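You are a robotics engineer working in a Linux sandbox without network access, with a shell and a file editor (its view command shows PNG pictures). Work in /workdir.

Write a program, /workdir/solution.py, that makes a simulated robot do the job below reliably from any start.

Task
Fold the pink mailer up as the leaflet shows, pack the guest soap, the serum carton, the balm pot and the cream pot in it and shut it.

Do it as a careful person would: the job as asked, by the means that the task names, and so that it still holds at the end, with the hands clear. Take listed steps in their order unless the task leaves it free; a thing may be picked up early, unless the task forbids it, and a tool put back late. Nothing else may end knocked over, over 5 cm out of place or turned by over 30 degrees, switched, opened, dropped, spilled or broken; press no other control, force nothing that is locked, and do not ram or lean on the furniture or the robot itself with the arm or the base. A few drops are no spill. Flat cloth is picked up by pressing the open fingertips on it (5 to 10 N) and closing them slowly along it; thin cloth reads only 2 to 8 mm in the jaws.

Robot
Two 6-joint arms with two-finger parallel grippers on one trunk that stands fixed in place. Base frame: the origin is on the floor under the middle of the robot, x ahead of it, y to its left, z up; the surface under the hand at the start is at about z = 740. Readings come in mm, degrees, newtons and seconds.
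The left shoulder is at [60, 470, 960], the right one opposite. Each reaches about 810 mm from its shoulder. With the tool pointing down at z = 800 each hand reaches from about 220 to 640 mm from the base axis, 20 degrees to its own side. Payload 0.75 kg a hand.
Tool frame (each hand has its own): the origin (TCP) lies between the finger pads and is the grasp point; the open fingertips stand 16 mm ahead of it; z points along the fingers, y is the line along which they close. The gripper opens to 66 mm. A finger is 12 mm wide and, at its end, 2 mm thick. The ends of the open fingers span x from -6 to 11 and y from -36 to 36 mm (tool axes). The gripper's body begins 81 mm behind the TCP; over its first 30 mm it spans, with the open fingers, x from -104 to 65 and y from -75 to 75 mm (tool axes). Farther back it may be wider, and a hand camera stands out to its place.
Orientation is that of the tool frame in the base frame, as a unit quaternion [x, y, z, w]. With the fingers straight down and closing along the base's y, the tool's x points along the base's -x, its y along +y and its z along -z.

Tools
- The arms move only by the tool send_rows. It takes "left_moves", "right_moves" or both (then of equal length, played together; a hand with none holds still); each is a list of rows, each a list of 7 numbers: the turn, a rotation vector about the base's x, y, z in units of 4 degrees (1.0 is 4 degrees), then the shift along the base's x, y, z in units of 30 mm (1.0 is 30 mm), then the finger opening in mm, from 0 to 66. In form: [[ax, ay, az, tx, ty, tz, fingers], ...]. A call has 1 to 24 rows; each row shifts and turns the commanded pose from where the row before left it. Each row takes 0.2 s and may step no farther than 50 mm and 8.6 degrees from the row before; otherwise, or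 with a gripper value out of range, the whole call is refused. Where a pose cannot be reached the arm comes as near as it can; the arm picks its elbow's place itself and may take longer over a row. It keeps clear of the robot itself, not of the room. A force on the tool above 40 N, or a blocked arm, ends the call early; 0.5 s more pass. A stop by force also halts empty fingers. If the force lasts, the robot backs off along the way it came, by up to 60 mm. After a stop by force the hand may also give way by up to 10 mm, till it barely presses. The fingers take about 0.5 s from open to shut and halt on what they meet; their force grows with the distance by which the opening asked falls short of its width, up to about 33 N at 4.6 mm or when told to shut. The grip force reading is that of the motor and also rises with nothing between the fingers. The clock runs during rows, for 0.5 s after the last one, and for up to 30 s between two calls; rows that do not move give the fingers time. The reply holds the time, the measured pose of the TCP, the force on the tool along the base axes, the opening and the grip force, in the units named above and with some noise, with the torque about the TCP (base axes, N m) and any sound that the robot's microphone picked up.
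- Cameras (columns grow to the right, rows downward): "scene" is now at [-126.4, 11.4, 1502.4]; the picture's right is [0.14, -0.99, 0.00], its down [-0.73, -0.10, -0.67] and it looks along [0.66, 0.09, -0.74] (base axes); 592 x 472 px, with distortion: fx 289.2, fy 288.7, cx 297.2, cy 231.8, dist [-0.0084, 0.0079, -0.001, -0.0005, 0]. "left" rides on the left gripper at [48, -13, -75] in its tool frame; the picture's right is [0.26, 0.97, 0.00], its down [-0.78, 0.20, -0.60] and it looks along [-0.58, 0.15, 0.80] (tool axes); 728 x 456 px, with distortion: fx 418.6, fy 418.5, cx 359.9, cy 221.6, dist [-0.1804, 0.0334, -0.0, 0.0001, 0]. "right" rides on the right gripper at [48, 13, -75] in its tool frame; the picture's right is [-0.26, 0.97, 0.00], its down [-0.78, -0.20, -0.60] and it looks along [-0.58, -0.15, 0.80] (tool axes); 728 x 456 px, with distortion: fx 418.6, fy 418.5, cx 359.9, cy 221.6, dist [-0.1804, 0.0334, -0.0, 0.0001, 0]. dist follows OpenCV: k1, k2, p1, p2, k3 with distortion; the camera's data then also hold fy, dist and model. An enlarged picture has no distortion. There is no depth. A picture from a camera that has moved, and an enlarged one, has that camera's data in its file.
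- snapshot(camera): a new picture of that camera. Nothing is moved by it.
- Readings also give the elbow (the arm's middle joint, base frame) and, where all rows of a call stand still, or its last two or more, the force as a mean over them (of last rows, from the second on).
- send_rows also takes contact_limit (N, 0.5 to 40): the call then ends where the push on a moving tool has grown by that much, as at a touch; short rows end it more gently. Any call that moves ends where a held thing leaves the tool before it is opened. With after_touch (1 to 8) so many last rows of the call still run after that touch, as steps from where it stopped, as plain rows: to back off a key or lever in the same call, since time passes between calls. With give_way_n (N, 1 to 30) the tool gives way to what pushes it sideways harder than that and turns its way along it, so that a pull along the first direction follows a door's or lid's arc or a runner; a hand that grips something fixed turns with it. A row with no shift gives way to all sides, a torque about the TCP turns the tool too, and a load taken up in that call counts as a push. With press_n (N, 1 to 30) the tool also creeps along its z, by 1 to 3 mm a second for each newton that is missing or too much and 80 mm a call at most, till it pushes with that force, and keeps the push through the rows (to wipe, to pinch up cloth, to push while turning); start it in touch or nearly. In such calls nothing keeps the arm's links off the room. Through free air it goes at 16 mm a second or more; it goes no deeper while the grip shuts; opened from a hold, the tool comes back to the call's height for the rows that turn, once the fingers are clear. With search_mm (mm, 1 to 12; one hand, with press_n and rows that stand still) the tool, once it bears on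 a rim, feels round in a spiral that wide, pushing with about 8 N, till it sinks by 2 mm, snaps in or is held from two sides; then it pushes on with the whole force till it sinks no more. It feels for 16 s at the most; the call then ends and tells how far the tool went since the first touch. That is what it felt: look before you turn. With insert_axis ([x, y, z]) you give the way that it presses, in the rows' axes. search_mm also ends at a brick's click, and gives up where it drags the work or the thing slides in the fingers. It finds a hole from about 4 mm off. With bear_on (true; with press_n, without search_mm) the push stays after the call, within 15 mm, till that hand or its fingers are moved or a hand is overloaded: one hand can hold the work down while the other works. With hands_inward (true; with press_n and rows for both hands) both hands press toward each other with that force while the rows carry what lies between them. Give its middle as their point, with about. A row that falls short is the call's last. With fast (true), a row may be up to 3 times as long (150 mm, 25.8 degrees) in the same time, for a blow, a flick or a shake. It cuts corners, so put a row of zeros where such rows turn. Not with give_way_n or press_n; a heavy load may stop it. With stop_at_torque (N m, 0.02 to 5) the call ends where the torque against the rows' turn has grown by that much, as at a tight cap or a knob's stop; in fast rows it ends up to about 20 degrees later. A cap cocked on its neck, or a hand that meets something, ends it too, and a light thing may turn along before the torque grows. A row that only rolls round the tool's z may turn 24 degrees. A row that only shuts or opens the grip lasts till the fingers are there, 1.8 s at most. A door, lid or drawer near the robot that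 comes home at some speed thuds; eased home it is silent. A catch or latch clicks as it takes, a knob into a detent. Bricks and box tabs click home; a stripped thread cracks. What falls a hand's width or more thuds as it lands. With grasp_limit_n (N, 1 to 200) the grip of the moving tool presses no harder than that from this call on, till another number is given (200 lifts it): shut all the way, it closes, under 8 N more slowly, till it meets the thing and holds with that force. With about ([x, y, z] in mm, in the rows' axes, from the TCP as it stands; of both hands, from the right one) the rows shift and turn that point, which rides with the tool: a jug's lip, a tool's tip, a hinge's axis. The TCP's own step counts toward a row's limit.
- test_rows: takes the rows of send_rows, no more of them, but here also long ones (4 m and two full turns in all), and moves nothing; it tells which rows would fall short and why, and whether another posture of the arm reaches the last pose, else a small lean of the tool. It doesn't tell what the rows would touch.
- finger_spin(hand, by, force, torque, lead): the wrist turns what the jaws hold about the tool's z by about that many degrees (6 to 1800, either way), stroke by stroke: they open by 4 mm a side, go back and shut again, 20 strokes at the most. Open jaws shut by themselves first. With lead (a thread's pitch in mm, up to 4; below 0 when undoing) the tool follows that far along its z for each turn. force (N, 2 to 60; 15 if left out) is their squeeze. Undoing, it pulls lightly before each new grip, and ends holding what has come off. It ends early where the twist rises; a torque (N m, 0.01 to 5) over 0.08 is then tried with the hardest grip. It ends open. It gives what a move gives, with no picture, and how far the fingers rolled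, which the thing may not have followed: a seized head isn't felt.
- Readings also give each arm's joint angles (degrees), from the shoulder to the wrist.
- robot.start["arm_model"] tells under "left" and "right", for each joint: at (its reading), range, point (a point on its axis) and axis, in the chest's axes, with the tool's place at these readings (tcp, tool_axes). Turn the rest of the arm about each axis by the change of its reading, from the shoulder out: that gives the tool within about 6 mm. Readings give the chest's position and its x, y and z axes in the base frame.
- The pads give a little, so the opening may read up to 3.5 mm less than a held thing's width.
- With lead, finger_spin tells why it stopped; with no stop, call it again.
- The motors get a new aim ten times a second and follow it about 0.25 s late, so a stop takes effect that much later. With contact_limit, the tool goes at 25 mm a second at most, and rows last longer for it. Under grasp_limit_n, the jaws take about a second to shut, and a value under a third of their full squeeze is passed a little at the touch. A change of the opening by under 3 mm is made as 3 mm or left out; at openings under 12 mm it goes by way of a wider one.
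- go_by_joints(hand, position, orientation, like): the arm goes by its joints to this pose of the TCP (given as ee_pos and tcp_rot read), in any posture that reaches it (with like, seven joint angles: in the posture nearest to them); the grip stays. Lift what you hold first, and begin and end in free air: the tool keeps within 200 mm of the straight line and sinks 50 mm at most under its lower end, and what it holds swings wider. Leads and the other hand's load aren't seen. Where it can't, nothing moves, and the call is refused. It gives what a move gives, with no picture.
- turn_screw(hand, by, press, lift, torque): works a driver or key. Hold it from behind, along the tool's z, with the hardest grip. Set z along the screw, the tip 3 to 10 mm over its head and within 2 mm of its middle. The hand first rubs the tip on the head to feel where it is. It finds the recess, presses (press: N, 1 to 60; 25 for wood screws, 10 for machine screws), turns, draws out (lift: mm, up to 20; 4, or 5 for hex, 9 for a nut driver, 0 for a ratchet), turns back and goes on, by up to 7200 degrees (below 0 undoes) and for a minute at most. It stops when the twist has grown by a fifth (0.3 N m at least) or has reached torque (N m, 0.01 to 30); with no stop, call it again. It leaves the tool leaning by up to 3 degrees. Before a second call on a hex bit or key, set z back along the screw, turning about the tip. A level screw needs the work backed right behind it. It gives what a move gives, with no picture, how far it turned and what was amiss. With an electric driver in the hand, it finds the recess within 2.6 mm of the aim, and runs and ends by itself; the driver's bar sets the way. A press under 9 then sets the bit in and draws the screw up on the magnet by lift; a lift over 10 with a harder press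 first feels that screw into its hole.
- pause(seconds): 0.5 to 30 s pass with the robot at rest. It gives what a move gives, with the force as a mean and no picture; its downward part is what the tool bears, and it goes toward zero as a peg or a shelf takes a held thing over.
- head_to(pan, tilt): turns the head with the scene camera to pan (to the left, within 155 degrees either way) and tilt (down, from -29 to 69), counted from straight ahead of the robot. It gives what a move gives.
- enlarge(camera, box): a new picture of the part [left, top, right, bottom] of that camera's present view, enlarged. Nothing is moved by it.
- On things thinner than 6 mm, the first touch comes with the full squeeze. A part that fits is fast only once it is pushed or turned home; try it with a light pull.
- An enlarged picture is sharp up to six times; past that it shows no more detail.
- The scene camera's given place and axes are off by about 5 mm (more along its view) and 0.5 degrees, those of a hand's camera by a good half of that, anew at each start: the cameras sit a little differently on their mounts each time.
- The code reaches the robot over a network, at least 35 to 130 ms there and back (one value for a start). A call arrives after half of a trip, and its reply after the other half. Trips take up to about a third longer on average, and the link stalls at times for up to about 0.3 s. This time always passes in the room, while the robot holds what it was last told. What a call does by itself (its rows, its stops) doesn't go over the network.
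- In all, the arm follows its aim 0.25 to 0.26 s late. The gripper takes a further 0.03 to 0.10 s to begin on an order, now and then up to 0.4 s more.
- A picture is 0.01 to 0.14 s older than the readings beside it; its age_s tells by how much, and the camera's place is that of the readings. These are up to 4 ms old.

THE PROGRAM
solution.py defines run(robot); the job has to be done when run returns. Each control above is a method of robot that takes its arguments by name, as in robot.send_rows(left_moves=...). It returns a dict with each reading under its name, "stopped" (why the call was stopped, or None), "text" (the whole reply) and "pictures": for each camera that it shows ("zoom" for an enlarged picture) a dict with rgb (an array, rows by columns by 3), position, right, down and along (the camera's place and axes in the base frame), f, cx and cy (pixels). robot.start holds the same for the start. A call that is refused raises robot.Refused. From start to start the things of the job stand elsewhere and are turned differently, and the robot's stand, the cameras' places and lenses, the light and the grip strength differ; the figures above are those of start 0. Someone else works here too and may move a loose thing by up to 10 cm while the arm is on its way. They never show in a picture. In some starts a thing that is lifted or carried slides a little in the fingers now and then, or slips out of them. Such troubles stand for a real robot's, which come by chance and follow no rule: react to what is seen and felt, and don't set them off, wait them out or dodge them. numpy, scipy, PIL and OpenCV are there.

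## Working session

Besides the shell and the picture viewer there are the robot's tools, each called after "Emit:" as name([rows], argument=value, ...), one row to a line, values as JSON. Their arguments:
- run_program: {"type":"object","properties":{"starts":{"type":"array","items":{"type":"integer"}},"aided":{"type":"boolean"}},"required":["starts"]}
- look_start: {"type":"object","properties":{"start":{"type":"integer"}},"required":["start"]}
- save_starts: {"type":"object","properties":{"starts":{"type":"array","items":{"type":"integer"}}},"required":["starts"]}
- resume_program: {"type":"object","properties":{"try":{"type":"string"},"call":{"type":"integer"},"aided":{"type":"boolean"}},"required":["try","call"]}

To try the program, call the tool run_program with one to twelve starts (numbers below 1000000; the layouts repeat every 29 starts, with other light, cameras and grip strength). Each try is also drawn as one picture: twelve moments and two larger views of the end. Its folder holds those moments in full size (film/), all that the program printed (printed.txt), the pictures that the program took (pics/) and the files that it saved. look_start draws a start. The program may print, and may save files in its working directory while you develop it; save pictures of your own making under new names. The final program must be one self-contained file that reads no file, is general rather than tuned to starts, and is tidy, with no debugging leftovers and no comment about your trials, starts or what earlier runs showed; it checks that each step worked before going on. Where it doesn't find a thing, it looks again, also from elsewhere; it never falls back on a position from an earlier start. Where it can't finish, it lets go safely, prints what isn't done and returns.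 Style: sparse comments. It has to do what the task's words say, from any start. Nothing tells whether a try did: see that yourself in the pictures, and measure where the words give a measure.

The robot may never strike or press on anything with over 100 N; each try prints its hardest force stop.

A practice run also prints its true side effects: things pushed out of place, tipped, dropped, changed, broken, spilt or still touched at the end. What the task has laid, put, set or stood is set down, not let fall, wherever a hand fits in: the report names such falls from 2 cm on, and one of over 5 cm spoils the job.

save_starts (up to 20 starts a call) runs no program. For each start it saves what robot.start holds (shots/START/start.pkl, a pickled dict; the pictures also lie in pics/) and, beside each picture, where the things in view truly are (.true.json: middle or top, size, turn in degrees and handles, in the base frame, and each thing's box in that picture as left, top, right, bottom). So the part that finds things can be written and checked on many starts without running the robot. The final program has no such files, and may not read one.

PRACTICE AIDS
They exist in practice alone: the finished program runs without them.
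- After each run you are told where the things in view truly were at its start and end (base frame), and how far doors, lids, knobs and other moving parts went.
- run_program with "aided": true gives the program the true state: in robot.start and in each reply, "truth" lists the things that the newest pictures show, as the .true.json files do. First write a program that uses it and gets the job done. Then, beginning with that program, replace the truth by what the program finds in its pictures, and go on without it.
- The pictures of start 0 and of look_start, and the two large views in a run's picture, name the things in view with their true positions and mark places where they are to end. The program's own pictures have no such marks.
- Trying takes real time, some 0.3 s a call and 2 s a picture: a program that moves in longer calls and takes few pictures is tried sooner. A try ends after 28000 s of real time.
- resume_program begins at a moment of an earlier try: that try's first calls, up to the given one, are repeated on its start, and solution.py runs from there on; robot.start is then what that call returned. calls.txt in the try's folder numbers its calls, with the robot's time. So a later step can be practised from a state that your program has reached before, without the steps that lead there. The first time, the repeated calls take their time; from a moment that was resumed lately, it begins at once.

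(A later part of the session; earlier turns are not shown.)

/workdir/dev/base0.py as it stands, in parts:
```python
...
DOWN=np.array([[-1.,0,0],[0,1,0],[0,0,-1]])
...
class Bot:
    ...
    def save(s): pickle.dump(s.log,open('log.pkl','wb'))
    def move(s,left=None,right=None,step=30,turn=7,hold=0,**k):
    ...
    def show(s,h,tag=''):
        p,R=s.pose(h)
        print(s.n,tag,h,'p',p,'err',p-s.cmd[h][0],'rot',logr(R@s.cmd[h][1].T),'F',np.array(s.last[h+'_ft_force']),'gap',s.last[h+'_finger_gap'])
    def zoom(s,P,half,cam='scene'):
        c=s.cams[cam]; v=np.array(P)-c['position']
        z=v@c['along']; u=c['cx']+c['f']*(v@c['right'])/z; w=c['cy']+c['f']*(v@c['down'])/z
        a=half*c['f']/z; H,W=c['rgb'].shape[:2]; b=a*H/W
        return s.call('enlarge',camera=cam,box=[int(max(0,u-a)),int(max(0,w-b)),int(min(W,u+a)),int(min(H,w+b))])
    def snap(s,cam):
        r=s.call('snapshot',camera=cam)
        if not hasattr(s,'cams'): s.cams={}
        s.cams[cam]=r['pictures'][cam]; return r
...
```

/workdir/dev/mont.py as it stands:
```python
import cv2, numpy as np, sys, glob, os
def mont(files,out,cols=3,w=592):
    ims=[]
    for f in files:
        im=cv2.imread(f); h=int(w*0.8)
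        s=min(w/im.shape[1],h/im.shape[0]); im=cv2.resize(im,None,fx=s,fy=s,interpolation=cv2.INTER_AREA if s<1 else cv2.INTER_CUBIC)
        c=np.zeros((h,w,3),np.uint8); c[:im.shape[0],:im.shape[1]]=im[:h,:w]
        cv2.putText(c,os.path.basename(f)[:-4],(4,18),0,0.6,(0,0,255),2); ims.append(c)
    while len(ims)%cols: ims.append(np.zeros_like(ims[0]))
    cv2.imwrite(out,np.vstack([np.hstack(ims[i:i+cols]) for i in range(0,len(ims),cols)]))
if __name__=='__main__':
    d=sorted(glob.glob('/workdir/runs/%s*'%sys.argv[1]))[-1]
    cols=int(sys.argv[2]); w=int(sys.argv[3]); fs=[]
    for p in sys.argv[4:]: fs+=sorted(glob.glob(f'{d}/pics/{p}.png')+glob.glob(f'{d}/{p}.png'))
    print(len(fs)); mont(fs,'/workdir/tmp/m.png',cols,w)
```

View /workdir/tmp/m.png

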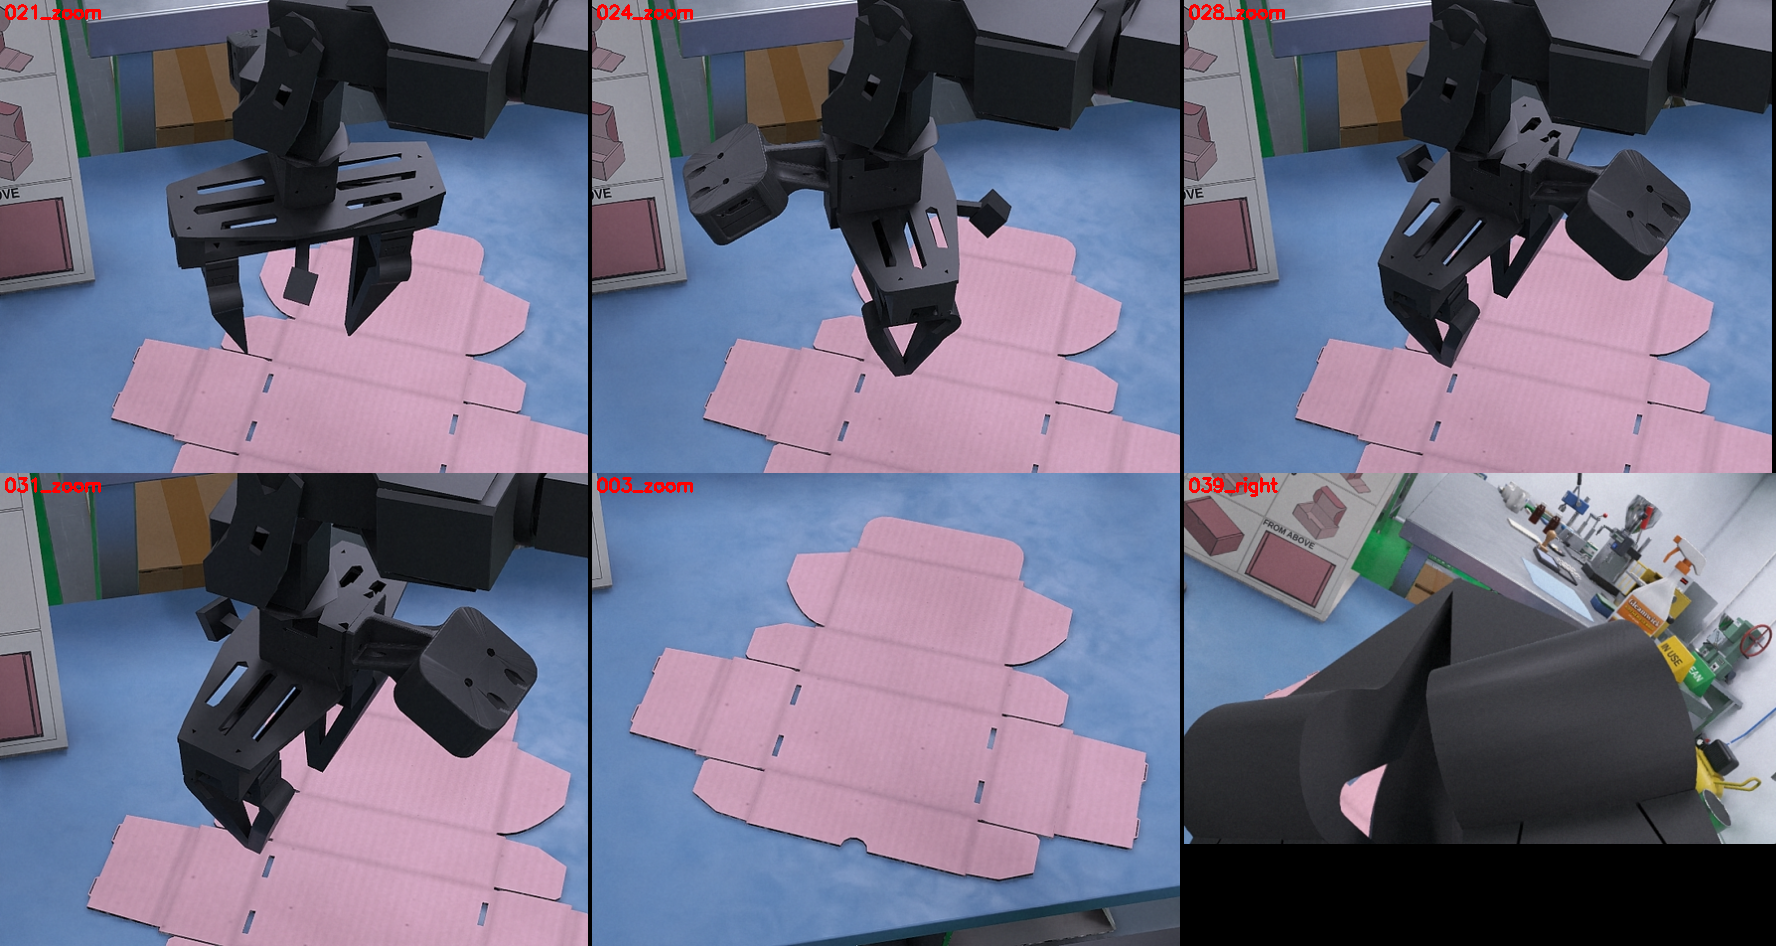

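```bash
cd /workdir; cat > dev/cam.py <<'E'
import numpy as np, cv2, json, glob, pickle
from scipy.spatial.transform import Rotation as Rot
def rv(v): return Rot.from_rotvec(np.radians(v)).as_matrix()
def rz(a): return rv([0,0,a])
def load(f):
    c=json.load(open(f[:-4]+'.json')); c['rgb']=cv2.imread(f)[:,:,::-1].copy()
    for k in ('position','right','down','along'): c[k]=np.array(c[k])
    return c
def proj(c,P):
    v=np.asarray(P,float)-c['position']; z=v@c['along']; x=(v@c['right'])/z; y=(v@c['down'])/z
    if c.get('dist') is not None:
        k1,k2,p1,p2,k3=c['dist']; r=x*x+y*y; s=1+r*(k1+r*(k2+r*k3))
        x,y=x*s+2*p1*x*y+p2*(r+2*x*x),y*s+p1*(r+2*y*y)+2*p2*x*y
    return np.stack([c['cx']+c['f']*x,c['cy']+c.get('fy',c['f'])*y],-1)
def ortho(c,o,R,xs,ys,z=0):
    X,Y=np.meshgrid(xs,ys); P=o+np.stack([X,Y,X*0+z],-1)@R.T
    uv=proj(c,P).astype(np.float32)
    return cv2.remap(c['rgb'],uv[...,0],uv[...,1],cv2.INTER_CUBIC)
E
cd dev; python3 - <<'E'
from cam import *
d='/workdir/runs/004_start10/pics/'
o=np.array([440,-250,743.]);R=rz(-117)
s=3.2
xs=np.arange(-240,240,1/s); ys=np.arange(290,-130,-1/s)
acc=0;W=0
for i in (4,5,6,7,8):
    c=load(d+f'00{i}_zoom.png'); im=ortho(c,o,R,xs,ys).astype(float)
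    H_,W_=c['rgb'].shape[:2]
    w=np.minimum.outer(np.minimum(np.arange(H_),np.arange(H_)[::-1]),np.minimum(np.arange(W_),np.arange(W_)[::-1])).astype(np.float32)
    c2=dict(c); c2['rgb']=w; ww=np.maximum(ortho(c2,o,R,xs,ys)-3,0)[...,None]**2
    acc=acc+im*ww; W=W+ww
im=(acc/(W+1e-6)).clip(0,255).astype(np.uint8)[:,:,::-1].copy()
cv2.imwrite('../tmp/ortho_raw.png',im)
for x in range(-240,241,20):
    u=int((x+240)*s); cv2.line(im,(u,0),(u,8),(0,0,0)); cv2.putText(im,str(x),(u-12,22),0,0.4,(0,0,0))
for y in range(-120,281,20):
    v=int((290-y)*s); cv2.line(im,(0,v),(8,v),(0,0,0)); cv2.putText(im,str(y),(10,v+4),0,0.4,(0,0,0))
cv2.imwrite('../tmp/ortho.png',im)
E
cat > e3.py <<'E'
def run(robot):
    b=Bot(robot)
    b.move(left=([330,400,1050],DOWN),right=([330,-250,1050],DOWN))
    b.snap('scene'); C=b.cams['scene']
    P=np.array([330,-120,1080.])
    v=P+[0,-50,0]-C['position']; v/=np.linalg.norm(v)
    z=np.array([0,1.,0]); z-=v*(z@v); z/=np.linalg.norm(z)
    R0=np.stack([-v,np.cross(z,-v),z],1)
    b.move(right=(P,DOWN)); b.move(right=(P,rz(90)@DOWN))
    for R in (R0,R0@rz(-90)):
      for g in (66,0):
        r=b.move(right=(P,R,g),hold=4); b.show('right'); print(r['right_joint angles'])
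        b.zoom(P-z*90,150)
        b.zoom(P-z*35,70)
    b.save()
E
cat base0.py e3.py > ../solution.py
```

```text
(no output)
```

View /workdir/tmp/ortho.png

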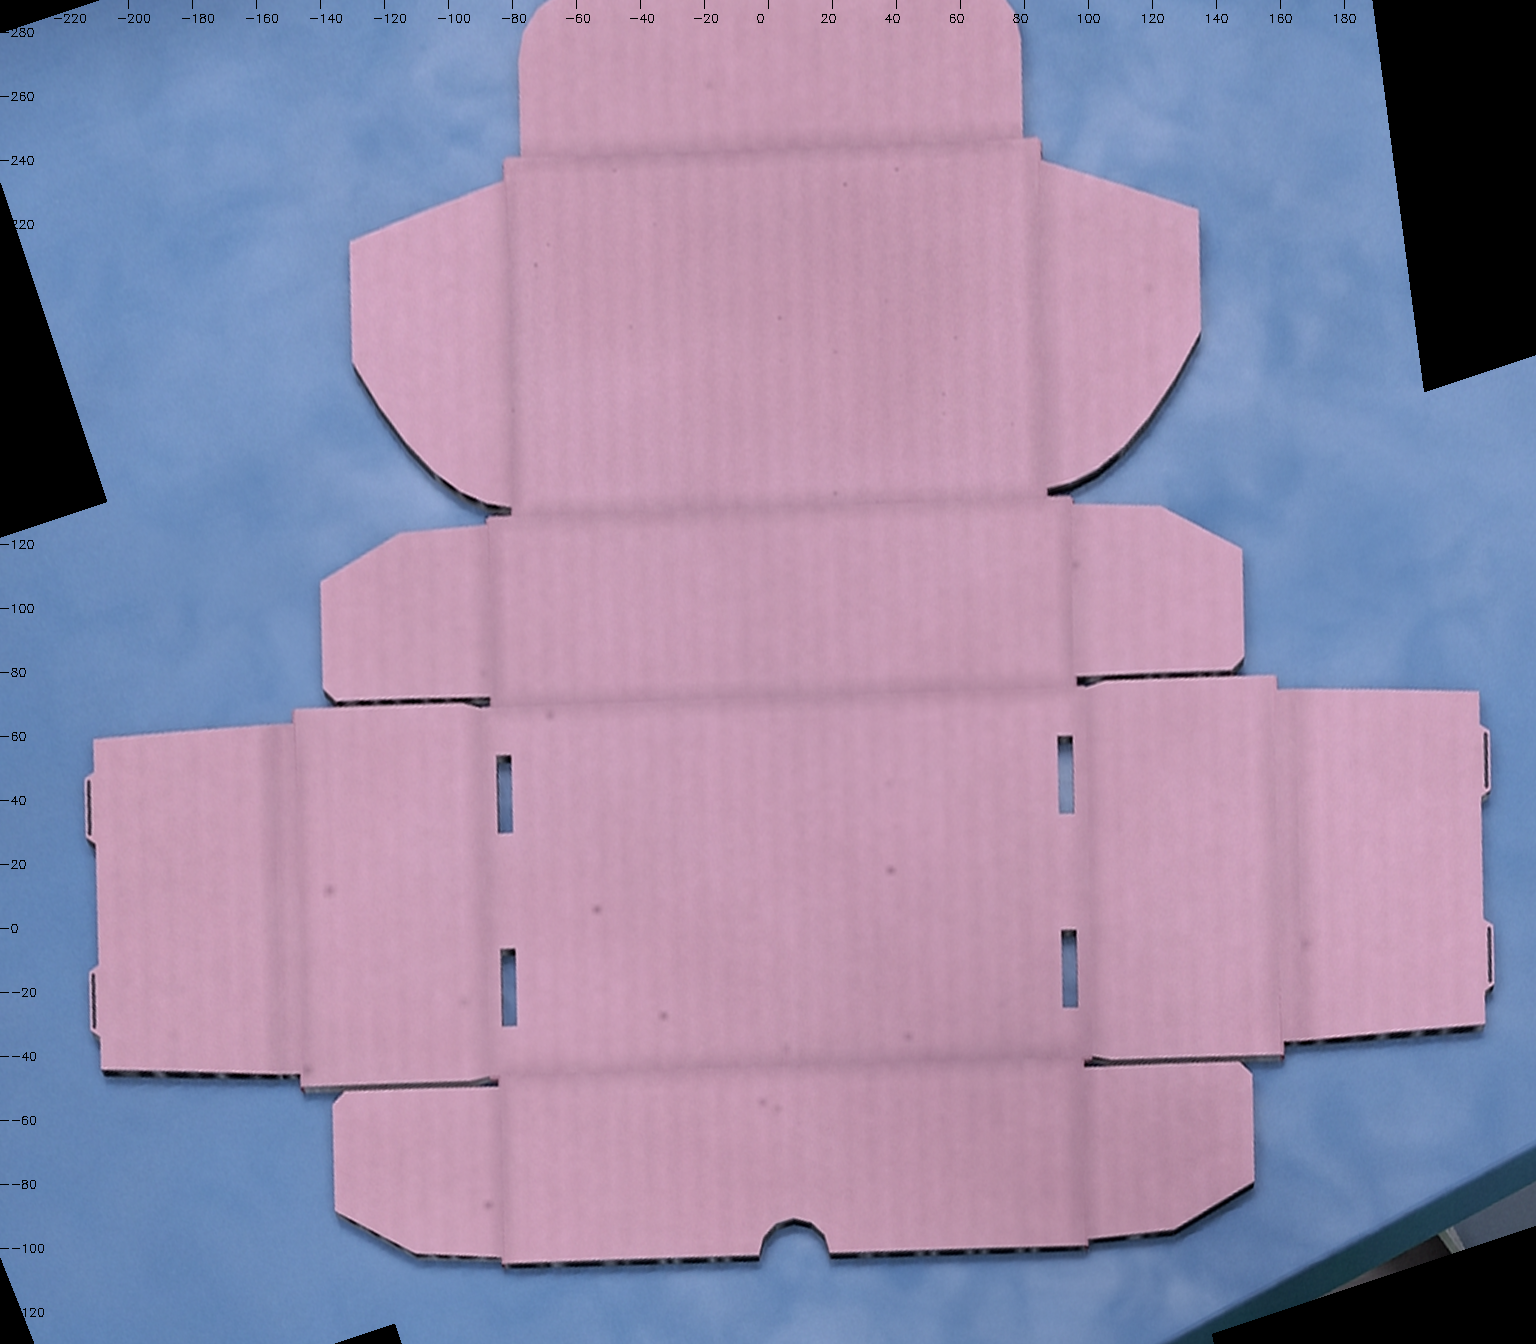

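Emit:
run_program(starts=[10])

```text
start 10: the program ran to its end; ended at 22 s after 17 calls; force stops 0; side effects: none; picture: runs/005_start10/film.png
truly, at the start (base frame, mm): pink mailer middle [440.0, -250.0, 741.0], turned -117.0 degrees; guest soap middle [552.0, 170.0, 758.0], turned 97.0 degrees; pink mailer inside top [443.0, -251.0, 743.0], turned -117.0 degrees; serum carton middle [450.0, 252.0, 759.0], turned 88.0 degrees; balm pot middle [545.0, 263.0, 757.0], turned 103.0 degrees; cream pot middle [456.0, 162.0, 759.0], turned 81.0 degrees; pink mailer front wall middle [364.0, -212.0, 741.0], turned to 0.0 degrees (shut 90.0, open 0.0); sample board middle [502.0, 212.0, 744.0], turned 93.0 degrees; pink mailer left front ear middle [416.0, -109.0, 741.0], turned to -0.0 degrees (shut 90.0, open 0.0); pink mailer left outer wall middle [495.0, -140.0, 741.0], turned to -0.0 degrees (shut 90.0, open 0.0); pink mailer back wall middle [516.0, -288.0, 741.0], turned to -0.0 degrees (shut 90.0, open 0.0); pink mailer left wall top middle [509.0, -111.0, 741.0], turned to 0.0 degrees (shut 90.0, open 0.0); pink mailer right front ear middle [313.0, -315.0, 741.0], turned to -0.0 degrees (shut 90.0, open 0.0); pink mailer right outer wall middle [385.0, -359.0, 741.0], turned to -0.0 degrees (shut 90.0, open 0.0); pink mailer left back ear middle [566.0, -185.0, 741.0], turned to 0.0 degrees (shut 90.0, open 0.0); pink mailer left inner wall middle [523.0, -83.0, 741.0], turned to 0.0 degrees (shut 90.0, open 0.0)
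truly, at the end (base frame, mm): pink mailer middle [440.0, -250.0, 741.0], turned -117.0 degrees; guest soap middle [552.0, 170.0, 758.0], turned 97.0 degrees; pink mailer inside top [443.0, -251.0, 743.0], turned -117.0 degrees; serum carton middle [450.0, 252.0, 759.0], turned 88.0 degrees; balm pot middle [545.0, 263.0, 757.0], turned 103.0 degrees; cream pot middle [456.0, 162.0, 759.0], turned 81.0 degrees; pink mailer left front ear middle [416.0, -109.0, 741.0], turned to -0.0 degrees (shut 90.0, open 0.0); pink mailer front wall middle [364.0, -212.0, 741.0], turned to 0.0 degrees (shut 90.0, open 0.0); pink mailer left outer wall middle [495.0, -140.0, 741.0], turned to -0.0 degrees (shut 90.0, open 0.0); pink mailer left wall top middle [509.0, -111.0, 741.0], turned to 0.0 degrees (shut 90.0, open 0.0); pink mailer right front ear middle [313.0, -315.0, 741.0], turned to -0.0 degrees (shut 90.0, open 0.0); pink mailer left inner wall middle [523.0, -83.0, 741.0], turned to 0.0 degrees (shut 90.0, open 0.0); sample board middle [502.0, 212.0, 744.0], turned 93.0 degrees; pink mailer right outer wall middle [385.0, -359.0, 741.0], turned to -0.0 degrees (shut 90.0, open 0.0); pink mailer left back ear middle [566.0, -185.0, 741.0], turned to 0.0 degrees (shut 90.0, open 0.0); pink mailer back wall middle [516.0, -288.0, 741.0], turned to -0.0 degrees (shut 90.0, open 0.0)
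truly, parts that move: pink mailer front wall turns from 90 (shut) to 0 (open) degrees: 0 at the start, 0 to 0 on the way, 0 at the end; pink mailer left front ear turns from 90 (shut) to 0 (open) degrees: -0 at the start, -0 to -0 on the way, -0 at the end; pink mailer left outer wall turns from 90 (shut) to 0 (open) degrees: -0 at the start, -0 to -0 on the way, -0 at the end; pink mailer back wall turns from 90 (shut) to 0 (open) degrees: -0 at the start, -0 to -0 on the way, -0 at the end; pink mailer left wall top turns from 90 (shut) to 0 (open) degrees: 0 at the start, 0 to 0 on the way, 0 at the end; pink mailer right front ear turns from 90 (shut) to 0 (open) degrees: -0 at the start, -0 to -0 on the way, -0 at the end; pink mailer right outer wall turns from 90 (shut) to 0 (open) degrees: -0 at the start, -0 to -0 on the way, -0 at the end; pink mailer left back ear turns from 90 (shut) to 0 (open) degrees: 0 at the start, 0 to 0 on the way, 0 at the end
6  right p [ 334.4 -119.2 1078.4] err [ 4.4  0.8 -1.6] rot [-1.3  0.6 -1.3] F [2.4 0.6 0.4] gap 66.0
[34.4, -7.2, 0.0, 127.0, 106.1, 44.4, 8.1]
9  right p [ 334.4 -119.5 1078. ] err [ 4.4  0.5 -2. ] rot [-1.4  0.8 -1.5] F [ 1.5  1.  -0.6] gap 0.0
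[34.4, -7.3, 0.0, 127.2, 106.2, 44.4, 8.1]
12  right p [ 328.8 -117.9 1082.3] err [-1.2  2.1  2.3] rot [0.7 0.6 0.2] F [-1.6 -0.6  1. ] gap 65.7
[34.2, -7.1, 0.0, 127.6, 107.6, 47.2, -83.4]
15  right p [ 329.2 -118.1 1081.8] err [-0.8  1.9  1.8] rot [0.5 0.4 0.1] F [-0.7  0.1  1.4] gap 0.0
[34.2, -7.1, 0.0, 127.6, 107.5, 47.0, -83.4]
```

```bash
cd /workdir; python3 dev/mont.py 005 4 480 '*zoom'
```

```text
8
```

View /workdir/tmp/m.png

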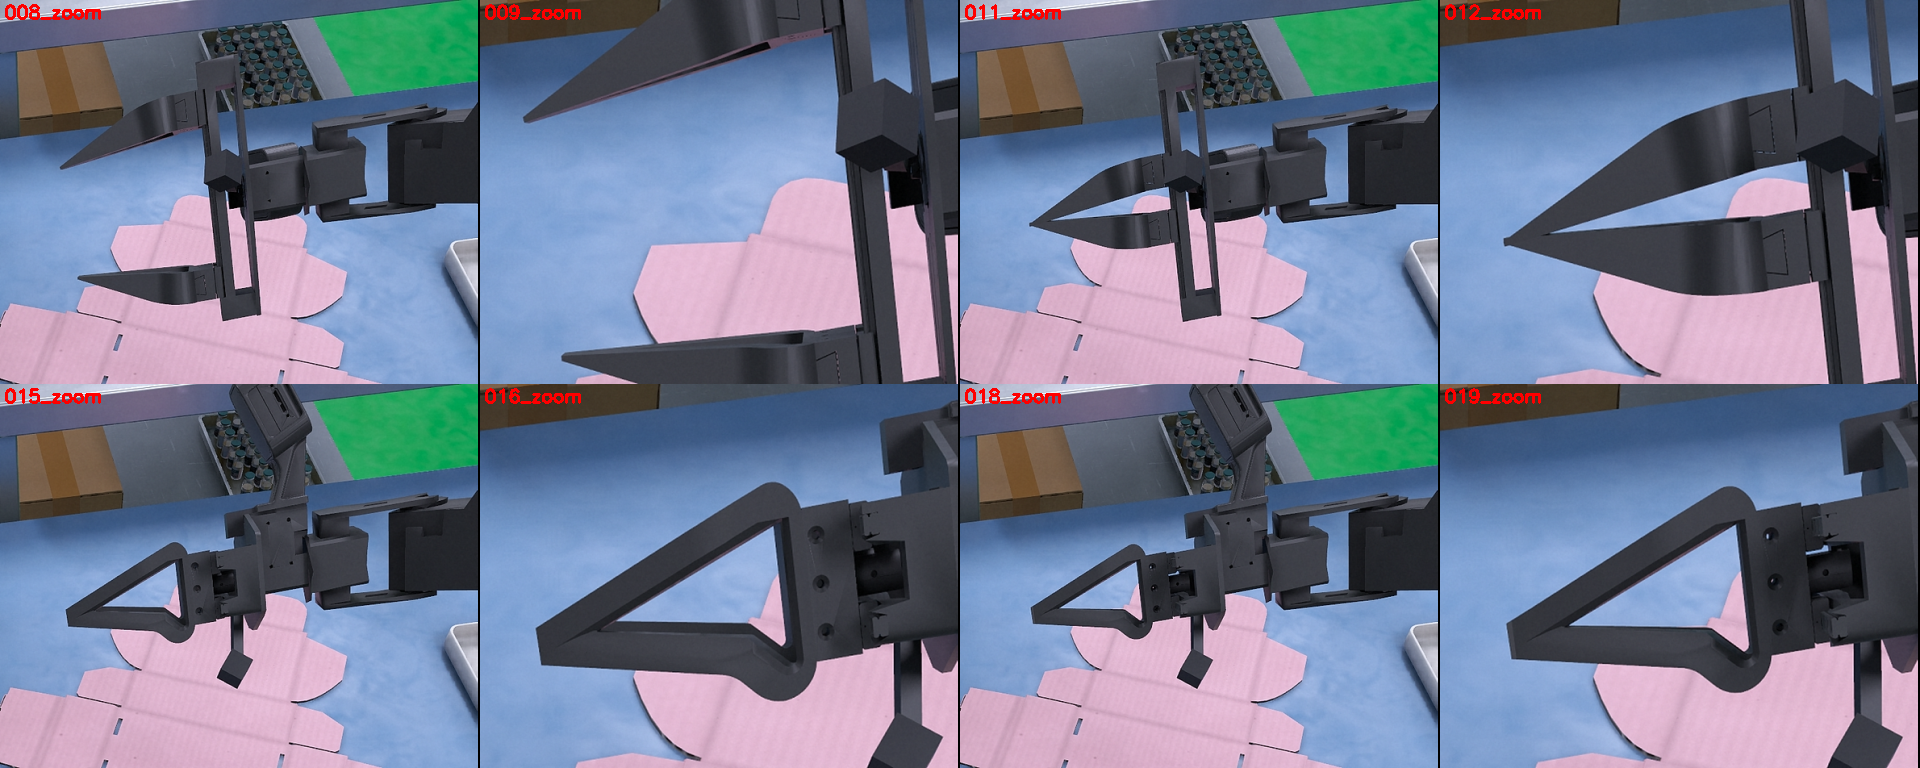

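```bash
cd /workdir/dev; python3 - <<'E'
from cam import *
d='/workdir/runs/005_start10/'
L=pickle.load(open(d+'log.pkl','rb'))
def pose(i):
    r=L[i][2]; return np.array(r['right_ee_pos']),Rot.from_quat(r['right_tcp_rot']).as_matrix()
out=[]
s=3.6
for f,i,ax in (('008',5,1),('011',8,1),('018',14,0)):
    c=load(d+f'pics/{f}_zoom.png'); p,R=pose(i)
    Rr=np.stack([R[:,2],R[:,ax],R[:,1-ax]],1)
    im=ortho(c,p,Rr,np.arange(30,-230,-1/s),np.arange(-125,95,1/s))[:,:,::-1].copy()
    im=np.clip(im.astype(float)**0.7*5.2,0,255).astype(np.uint8)
    for z in range(20,-230,-20):
        u=int((30-z)*s); cv2.line(im,(u,0),(u,2000),(0,255,255) if z==0 else (0,160,0)); cv2.putText(im,str(z),(u-12,22),0,0.45,(0,0,255))
    for y in range(-120,95,20):
        v=int((y+125)*s); cv2.line(im,(0,v),(2000,v),(0,255,255) if y==0 else (0,160,0)); cv2.putText(im,str(y),(2,v-2),0,0.45,(0,0,255))
    out.append(im)
cv2.imwrite('../tmp/m.png',np.hstack(out[1:]))
E
```

```text
(no output)
```

View /workdir/tmp/m.png

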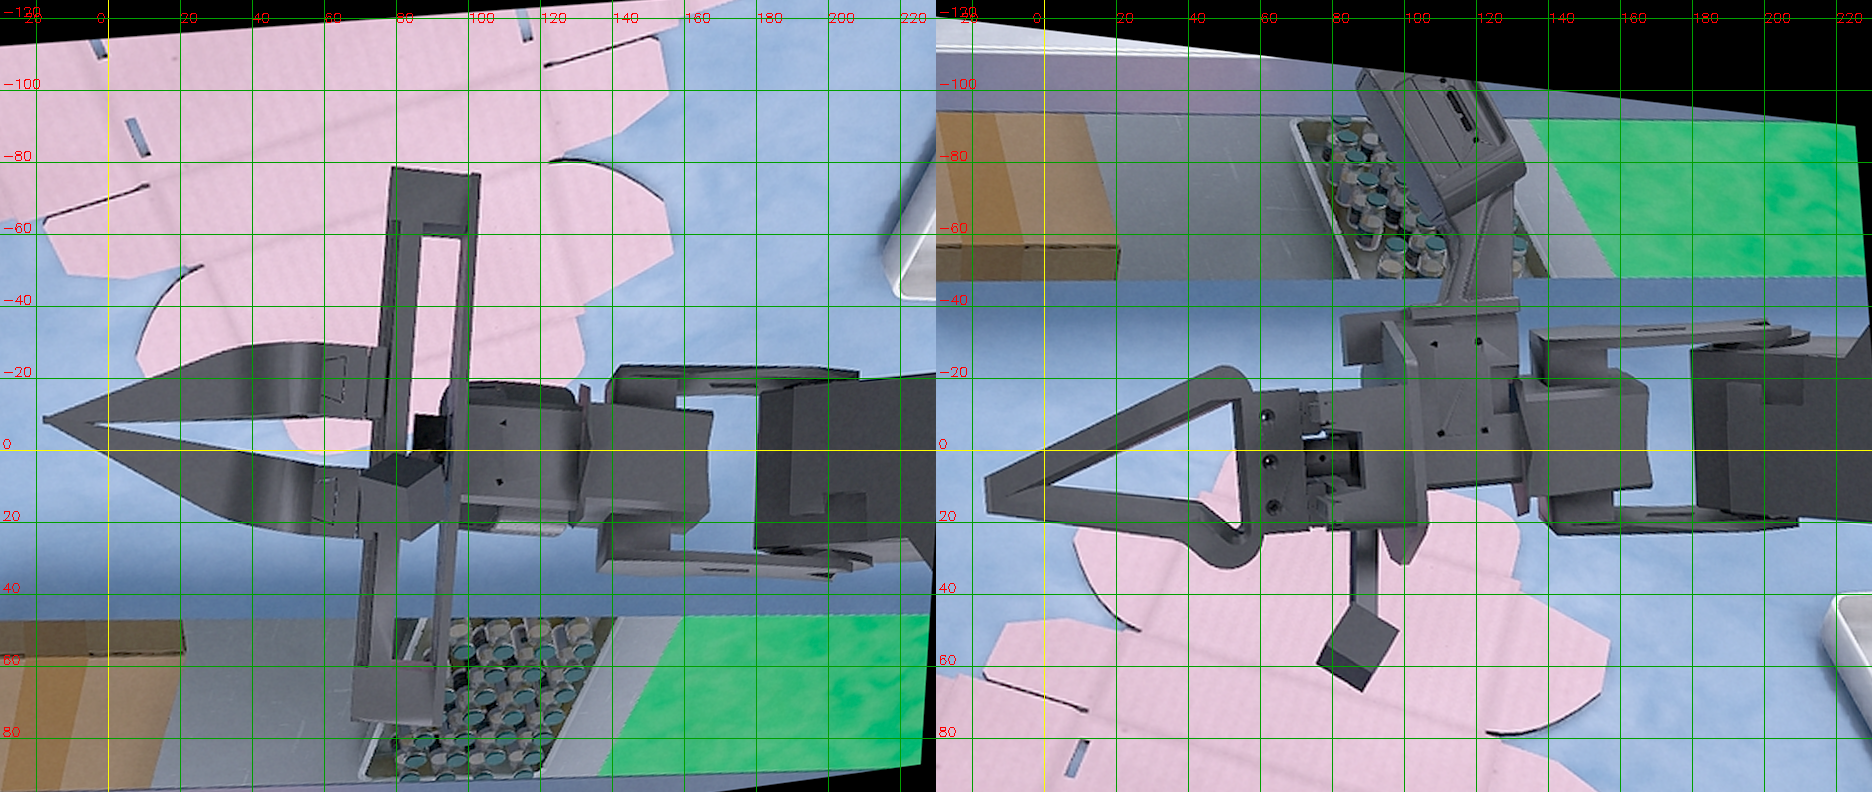

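```bash
cd /workdir/dev; python3 - <<'E'
from cam import *
from collections import defaultdict
acc=defaultdict(list)
for s in range(29):
    th={}
    for c in ['scene','left','right']:
        for t in json.load(open(f'../shots/{s}/pics/000_{c}.true.json'))['things']: th[t['name']]=t
    m=th['pink mailer']; o=np.array(m['centre']); 
    a=th['pink mailer left outer wall']['centre'] if 'pink mailer left outer wall' in th else None
    R=rz(m['yaw'])
    for n,t in th.items():
        if n.startswith('pink mailer '):
            for k in ('centre','pivot','top'):
                if k in t: acc[n[12:],k].append((np.array(t[k])-o)@R)
            if 'handles' in t:
                for i,h in enumerate(t['handles']): acc[n[12:],'h%d'%i].append((np.array(h)-o)@R)
            if 'axis' in t: acc[n[12:],'axis'].append(np.array(t['axis'])@R); acc[n[12:],'so'].append(np.array(t['shut_open']+[0]))
for k in sorted(acc): print(k,len(acc[k]),np.round(np.mean(acc[k],0),1))
E
python3 - <<'E'
import cv2,numpy as np
p='/workdir/runs/004_start10/pics/'
a=cv2.imread(p+'004_zoom.png');b=cv2.imread(p+'005_zoom.png')
cv2.imwrite('/workdir/tmp/m.png',np.hstack([cv2.resize(a[100:330,20:250],None,fx=3.5,fy=3.5,interpolation=cv2.INTER_CUBIC),cv2.resize(b[150:380,330:560],None,fx=3.5,fy=3.5,interpolation=cv2.INTER_CUBIC)]))
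E
```

```text
('back wall', 'axis') 29 [1. 0. 0.]
('back wall', 'centre') 29 [-0.1 85.7  0. ]
('back wall', 'pivot') 29 [-0.1 56.5  0. ]
('back wall', 'so') 29 [90.  0.  0.]
('front wall', 'axis') 29 [-1. -0.  0.]
('front wall', 'centre') 29 [  0.  -85.3   0. ]
('front wall', 'pivot') 29 [ -0.  -56.5   0. ]
('front wall', 'so') 29 [90.  0.  0.]
('inside', 'top') 29 [-0.1  3.9  2. ]
('left back ear', 'axis') 27 [-0.  1.  0.]
('left back ear', 'centre') 27 [-114.9   84.     0. ]
('left back ear', 'h0') 27 [-134.5   80.1    0. ]
('left back ear', 'pivot') 27 [-90.1  86.2   0. ]
('left back ear', 'so') 27 [90.  0.  0.]
('left front ear', 'axis') 25 [0. 1. 0.]
('left front ear', 'centre') 25 [-114.9  -84.1    0. ]
('left front ear', 'h0') 25 [-134.4  -80.3    0. ]
('left front ear', 'pivot') 25 [-89.9 -86.2   0. ]
('left front ear', 'so') 25 [90.  0.  0.]
('left inner wall', 'axis') 26 [0. 1. 0.]
('left inner wall', 'centre') 26 [-1.867e+02 -1.000e-01  0.000e+00]
('left inner wall', 'h0') 26 [-2.074e+02  1.000e-01  0.000e+00]
('left inner wall', 'pivot') 26 [-158.2    0.     0. ]
('left inner wall', 'so') 26 [90.  0.  0.]
('left lid wing', 'axis') 12 [-0.  1.  0.]
('left lid wing', 'centre') 12 [-103.8  170.2    0. ]
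('left lid wing', 'h0') 12 [-123.5  181.8    0. ]
('left lid wing', 'pivot') 12 [-82.5 167.7   0. ]
('left lid wing', 'so') 12 [90.  0.  0.]
('left outer wall', 'axis') 29 [-0.  1.  0.]
('left outer wall', 'centre') 29 [-122.5   -0.     0. ]
('left outer wall', 'pivot') 29 [-93.3   0.    0. ]
('left outer wall', 'so') 29 [90.  0.  0.]
('left wall top', 'axis') 28 [0. 1. 0.]
('left wall top', 'centre') 28 [-154.9    0.     0. ]
('left wall top', 'pivot') 28 [-1.514e+02 -1.000e-01  0.000e+00]
('left wall top', 'so') 28 [90.  0.  0.]
('lid', 'axis') 8 [1. 0. 0.]
('lid', 'centre') 8 [ -0.4 169.5   0. ]
('lid', 'pivot') 8 [ -0.3 114.7   0. ]
('lid', 'so') 8 [90.  0.  0.]
('right back ear', 'axis') 6 [ 0. -1.  0.]
('right back ear', 'centre') 6 [114.6  84.7   0. ]
('right back ear', 'h0') 6 [134.4  80.8   0. ]
('right back ear', 'pivot') 6 [89.8 86.7  0. ]
('right back ear', 'so') 6 [90.  0.  0.]
('right front ear', 'axis') 19 [-0. -1.  0.]
('right front ear', 'centre') 19 [114.9 -84.1   0. ]
('right front ear', 'h0') 19 [134.4 -80.2   0. ]
('right front ear', 'pivot') 19 [ 89.9 -86.2   0. ]
('right front ear', 'so') 19 [90.  0.  0.]
('right lid wing', 'axis') 1 [ 0. -1.  0.]
('right lid wing', 'centre') 1 [102.3 171.    0. ]
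('right lid wing', 'h0') 1 [121.4 183.5   0. ]
('right lid wing', 'pivot') 1 [ 80.7 168.9   0. ]
('right lid wing', 'so') 1 [90.  0.  0.]
('right outer wall', 'axis') 22 [-0. -1.  0.]
('right outer wall', 'centre') 22 [122.6   0.    0. ]
('right outer wall', 'pivot') 22 [93.4  0.   0. ]
('right outer wall', 'so') 22 [90.  0.  0.]
('right wall top', 'axis') 5 [ 0. -1.  0.]
('right wall top', 'centre') 5 [154.9   0.5   0. ]
('right wall top', 'pivot') 5 [151.2   0.6   0. ]
('right wall top', 'so') 5 [90.  0.  0.]
('tuck flap', 'axis') 1 [1. 0. 0.]
('tuck flap', 'centre') 1 [ -0.9 250.2   0. ]
('tuck flap', 'h0') 1 [ -0.7 267.9   0. ]
('tuck flap', 'pivot') 1 [ -0.5 223.9   0. ]
('tuck flap', 'so') 1 [90.  0.  0.]
```

View /workdir/tmp/m.png

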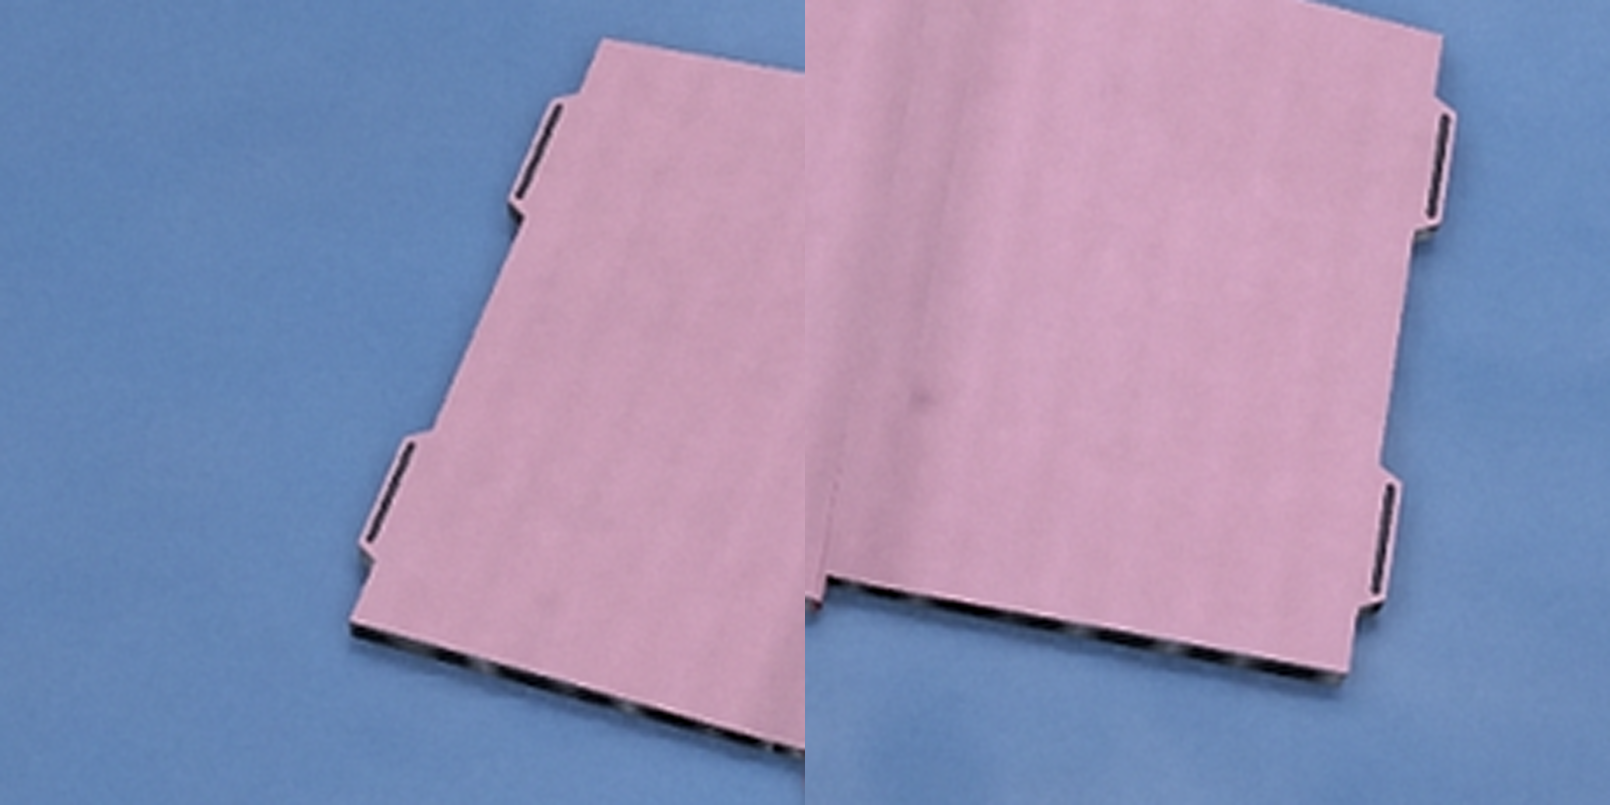

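```bash
cd /workdir/dev; cat > fitblank.py <<'E'
from cam import *
from scipy.optimize import least_squares
d='/workdir/runs/004_start10/pics/'
o=np.array([440,-250,743.]);R=rz(-117)
cams=[load(d+f'00{i}_zoom.png') for i in (3,4,5,6,7,8)]
# groups of 4 (left back, right back, right front, left front) in ortho px
G=[[(94,740),(1479,691),(1484,1023),(102,1069)],[(294,710),(1276,675),(1284,1056),(302,1086)],
   [(321,581),(1242,549),(1254,1184),(335,1211)],[(399,534),(1162,507),(1175,1230),(417,1254)],
   [(497,756),(1072,736),(1078,1007),(502,1026)],[(513,833),(1059,814),(1061,930),(515,949)]]
S=np.array([[-1,1],[1,1],[1,-1],[-1,-1]])
P=np.array([[o+R@[u/3.2-240,290-v/3.2,0] for u,v in g] for g in G])
c=cams[0]; uv=proj(c,P)
def mod(c,x):
    c=dict(c); Q=rv(x[:3]); c['position']=c['position']+x[3:6]
    for k in ('right','down','along'): c[k]=Q@c[k]
    return c
def res(x):
    q=x[6:].reshape(-1,1,2)*S; W=o+np.concatenate([q,q[...,:1]*0],-1)@R.T
    return np.r_[(proj(mod(c,x),W)-uv).ravel(),x[3:6]*0.02]
x0=np.r_[np.zeros(6),[215,52,152,60,143,98,120,113,90,43,85,18]]
r=least_squares(res,x0); print(r.x.round(2),np.std(r.fun))
s=4
xs=np.arange(-230,230,1/s); ys=np.arange(290,-125,-1/s)
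acc=0;W=0
for c in cams[1:]:
    c=mod(c,r.x); im=ortho(c,o,R,xs,ys).astype(float)
    H_,W_=c['rgb'].shape[:2]
    w=np.minimum.outer(np.minimum(np.arange(H_),np.arange(H_)[::-1]),np.minimum(np.arange(W_),np.arange(W_)[::-1])).astype(np.float32)
    c2=dict(c); c2['rgb']=w; ww=np.maximum(ortho(c2,o,R,xs,ys)-3,0)[...,None]**2
    acc=acc+im*ww; W=W+ww
im=(acc/(W+1e-6)); np.save('../tmp/ortho.npy',im)
g=im.sum(2)
from scipy.ndimage import gaussian_filter1d as gf
from scipy.signal import find_peaks
p=gf(g[(ys>-12)&(ys<12)].mean(0),3); print('x creases',xs[find_peaks(-p,prominence=8)[0]])
p=gf(g[:,(abs(xs)>20)&(abs(xs)<70)].mean(1),3); print('y creases',ys[find_peaks(-p,prominence=8)[0]])
p=gf(g[(ys>150)&(ys<200)].mean(0),3); print('wing creases',xs[find_peaks(-p,prominence=8)[0]])
p=gf(g[(ys>70)&(ys<95)].mean(0),3); print('ear creases',xs[find_peaks(-p,prominence=8)[0]])
m=((im[...,0]>165)).astype(np.uint8)
m=cv2.morphologyEx(m,cv2.MORPH_OPEN,np.ones((2,2)))
cs,_=cv2.findContours(m,cv2.RETR_LIST,cv2.CHAIN_APPROX_NONE)
for k in cs:
    if cv2.contourArea(k)>800:
        a=cv2.approxPolyDP(k,1.8,True)[:,0]
        print([(round(float(xs[u]),1),round(float(ys[v]),1)) for u,v in a])
E
python3 fitblank.py
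```

```text
[ 1.0900e+00  2.0000e-01 -1.1600e+00  2.9100e+00  7.2600e+00 -1.5000e-01
  2.1439e+02  5.0630e+01  1.5222e+02  5.8060e+01  1.4257e+02  9.6980e+01
  1.1786e+02  1.1060e+02  8.9190e+01  4.1470e+01  8.4620e+01  1.7790e+01] 0.18252519130938813
x creases [-216.25 -208.   -192.   -159.   -151.   -142.25  -93.75  -79.75  -57.75
  -49.5   -34.5   -26.25  -10.75   -3.25   20.     34.75   43.     58.25
   73.75   81.25   94.    157.25  168.    184.    198.5   215.75]
y creases [ 223.75  115.     57.25  -56.   -115.75]
wing creases [-132.75  -82.    -66.25  -58.75  -51.5   -43.5   -35.75  -28.    -20.5
  -13.     -5.      2.5    10.25   18.     25.75   33.25   41.     71.5
   81.5   101.75  115.5   132.25  155.75  177.25  211.75]
ear creases [-164.25 -144.25 -116.5  -108.5   -89.75  -73.    -65.    -49.5   -42.25
  -34.5   -27.    -11.25    4.     19.25   42.     57.5    89.    117.5
  133.25  143.75  179.25]
[(-89.0, -17.5), (-84.8, -17.5), (-84.2, -18.2), (-84.2, -40.0), (-85.0, -42.0), (-89.5, -41.5), (-89.5, -18.0)]
[(86.0, -17.2), (89.8, -18.0), (89.8, -41.5), (89.2, -42.0), (85.5, -42.0), (84.2, -41.2), (84.2, -18.2)]
[(84.8, 42.0), (89.0, 42.0), (89.8, 41.0), (89.8, 18.0), (89.2, 17.5), (85.2, 17.5), (84.5, 18.2), (84.2, 41.2)]
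[(-88.5, 42.0), (-84.2, 41.2), (-84.2, 18.0), (-86.2, 17.2), (-89.5, 17.8), (-89.5, 41.5)]
[(-217.5, 38.2), (-217.5, 30.5), (-217.2, 37.5), (-216.8, 38.5), (-215.5, 37.8), (-215.5, 22.5), (-216.2, 21.0), (-217.2, 22.0), (-217.5, 21.2), (-214.5, 18.8), (-214.2, -18.0), (-217.5, -21.0), (-217.5, -38.5), (-214.5, -40.8), (-214.5, -50.5), (-167.2, -53.5), (-153.2, -53.8), (-152.0, -54.8), (-152.0, -58.0), (-98.8, -57.8), (-94.0, -56.5), (-90.5, -57.5), (-90.2, -59.0), (-91.0, -60.5), (-138.8, -60.2), (-142.2, -63.8), (-142.5, -96.5), (-117.8, -110.5), (-91.2, -112.2), (-90.5, -114.5), (-11.2, -114.2), (-9.2, -108.2), (-5.8, -104.8), (-0.8, -103.2), (5.2, -104.5), (9.8, -108.8), (11.2, -114.2), (90.0, -114.2), (90.5, -111.5), (90.8, -112.2), (117.8, -110.2), (142.5, -96.2), (142.5, -63.8), (138.8, -60.0), (91.0, -60.5), (90.5, -58.8), (89.5, -58.2), (90.2, -55.2), (90.8, -56.2), (91.5, -56.2), (91.8, -55.8), (91.0, -55.5), (92.0, -55.2), (92.2, -56.2), (99.2, -57.8), (152.2, -57.8), (152.2, -54.2), (154.8, -53.5), (160.0, -53.8), (214.2, -50.5), (214.5, -41.2), (217.5, -38.5), (217.5, -20.8), (214.5, -18.5), (214.5, 18.8), (217.5, 21.0), (217.5, 38.5), (214.2, 41.5), (214.2, 50.8), (172.0, 53.0), (152.8, 53.2), (152.0, 57.5), (146.8, 58.0), (99.2, 57.8), (94.2, 56.0), (90.5, 56.8), (90.2, 59.5), (90.8, 60.0), (138.8, 60.2), (142.5, 64.0), (142.2, 96.8), (117.5, 110.8), (90.8, 112.0), (90.0, 114.2), (84.2, 114.2), (82.5, 115.0), (83.0, 117.8), (90.2, 119.0), (98.8, 123.0), (106.5, 129.0), (114.8, 138.0), (123.0, 149.5), (131.0, 163.5), (131.0, 200.0), (107.2, 209.0), (82.8, 217.2), (82.5, 223.5), (82.0, 224.0), (78.0, 223.8), (77.2, 224.8), (77.5, 254.0), (75.5, 262.8), (70.5, 269.8), (64.0, 274.0), (59.2, 275.0), (50.2, 275.8), (-55.8, 275.8), (-64.0, 274.0), (-70.8, 269.5),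 (-76.0, 261.8), (-77.5, 254.0), (-77.2, 224.5), (-81.8, 224.0), (-82.5, 223.2), (-82.8, 217.2), (-131.0, 200.2), (-131.0, 163.5), (-123.2, 150.0), (-115.2, 138.8), (-108.8, 131.5), (-98.2, 122.8), (-90.2, 119.0), (-82.8, 117.8), (-82.5, 115.0), (-84.0, 114.2), (-89.5, 114.5), (-90.5, 113.5), (-90.5, 112.2), (-92.8, 111.8), (-117.2, 110.8), (-142.5, 96.5), (-142.5, 64.0), (-138.5, 60.0), (-91.0, 60.0), (-90.2, 59.2), (-90.2, 56.8), (-94.0, 56.0), (-99.0, 57.8), (-151.2, 57.8), (-152.5, 53.2), (-213.8, 50.8), (-214.5, 49.8), (-214.5, 40.8)]
```

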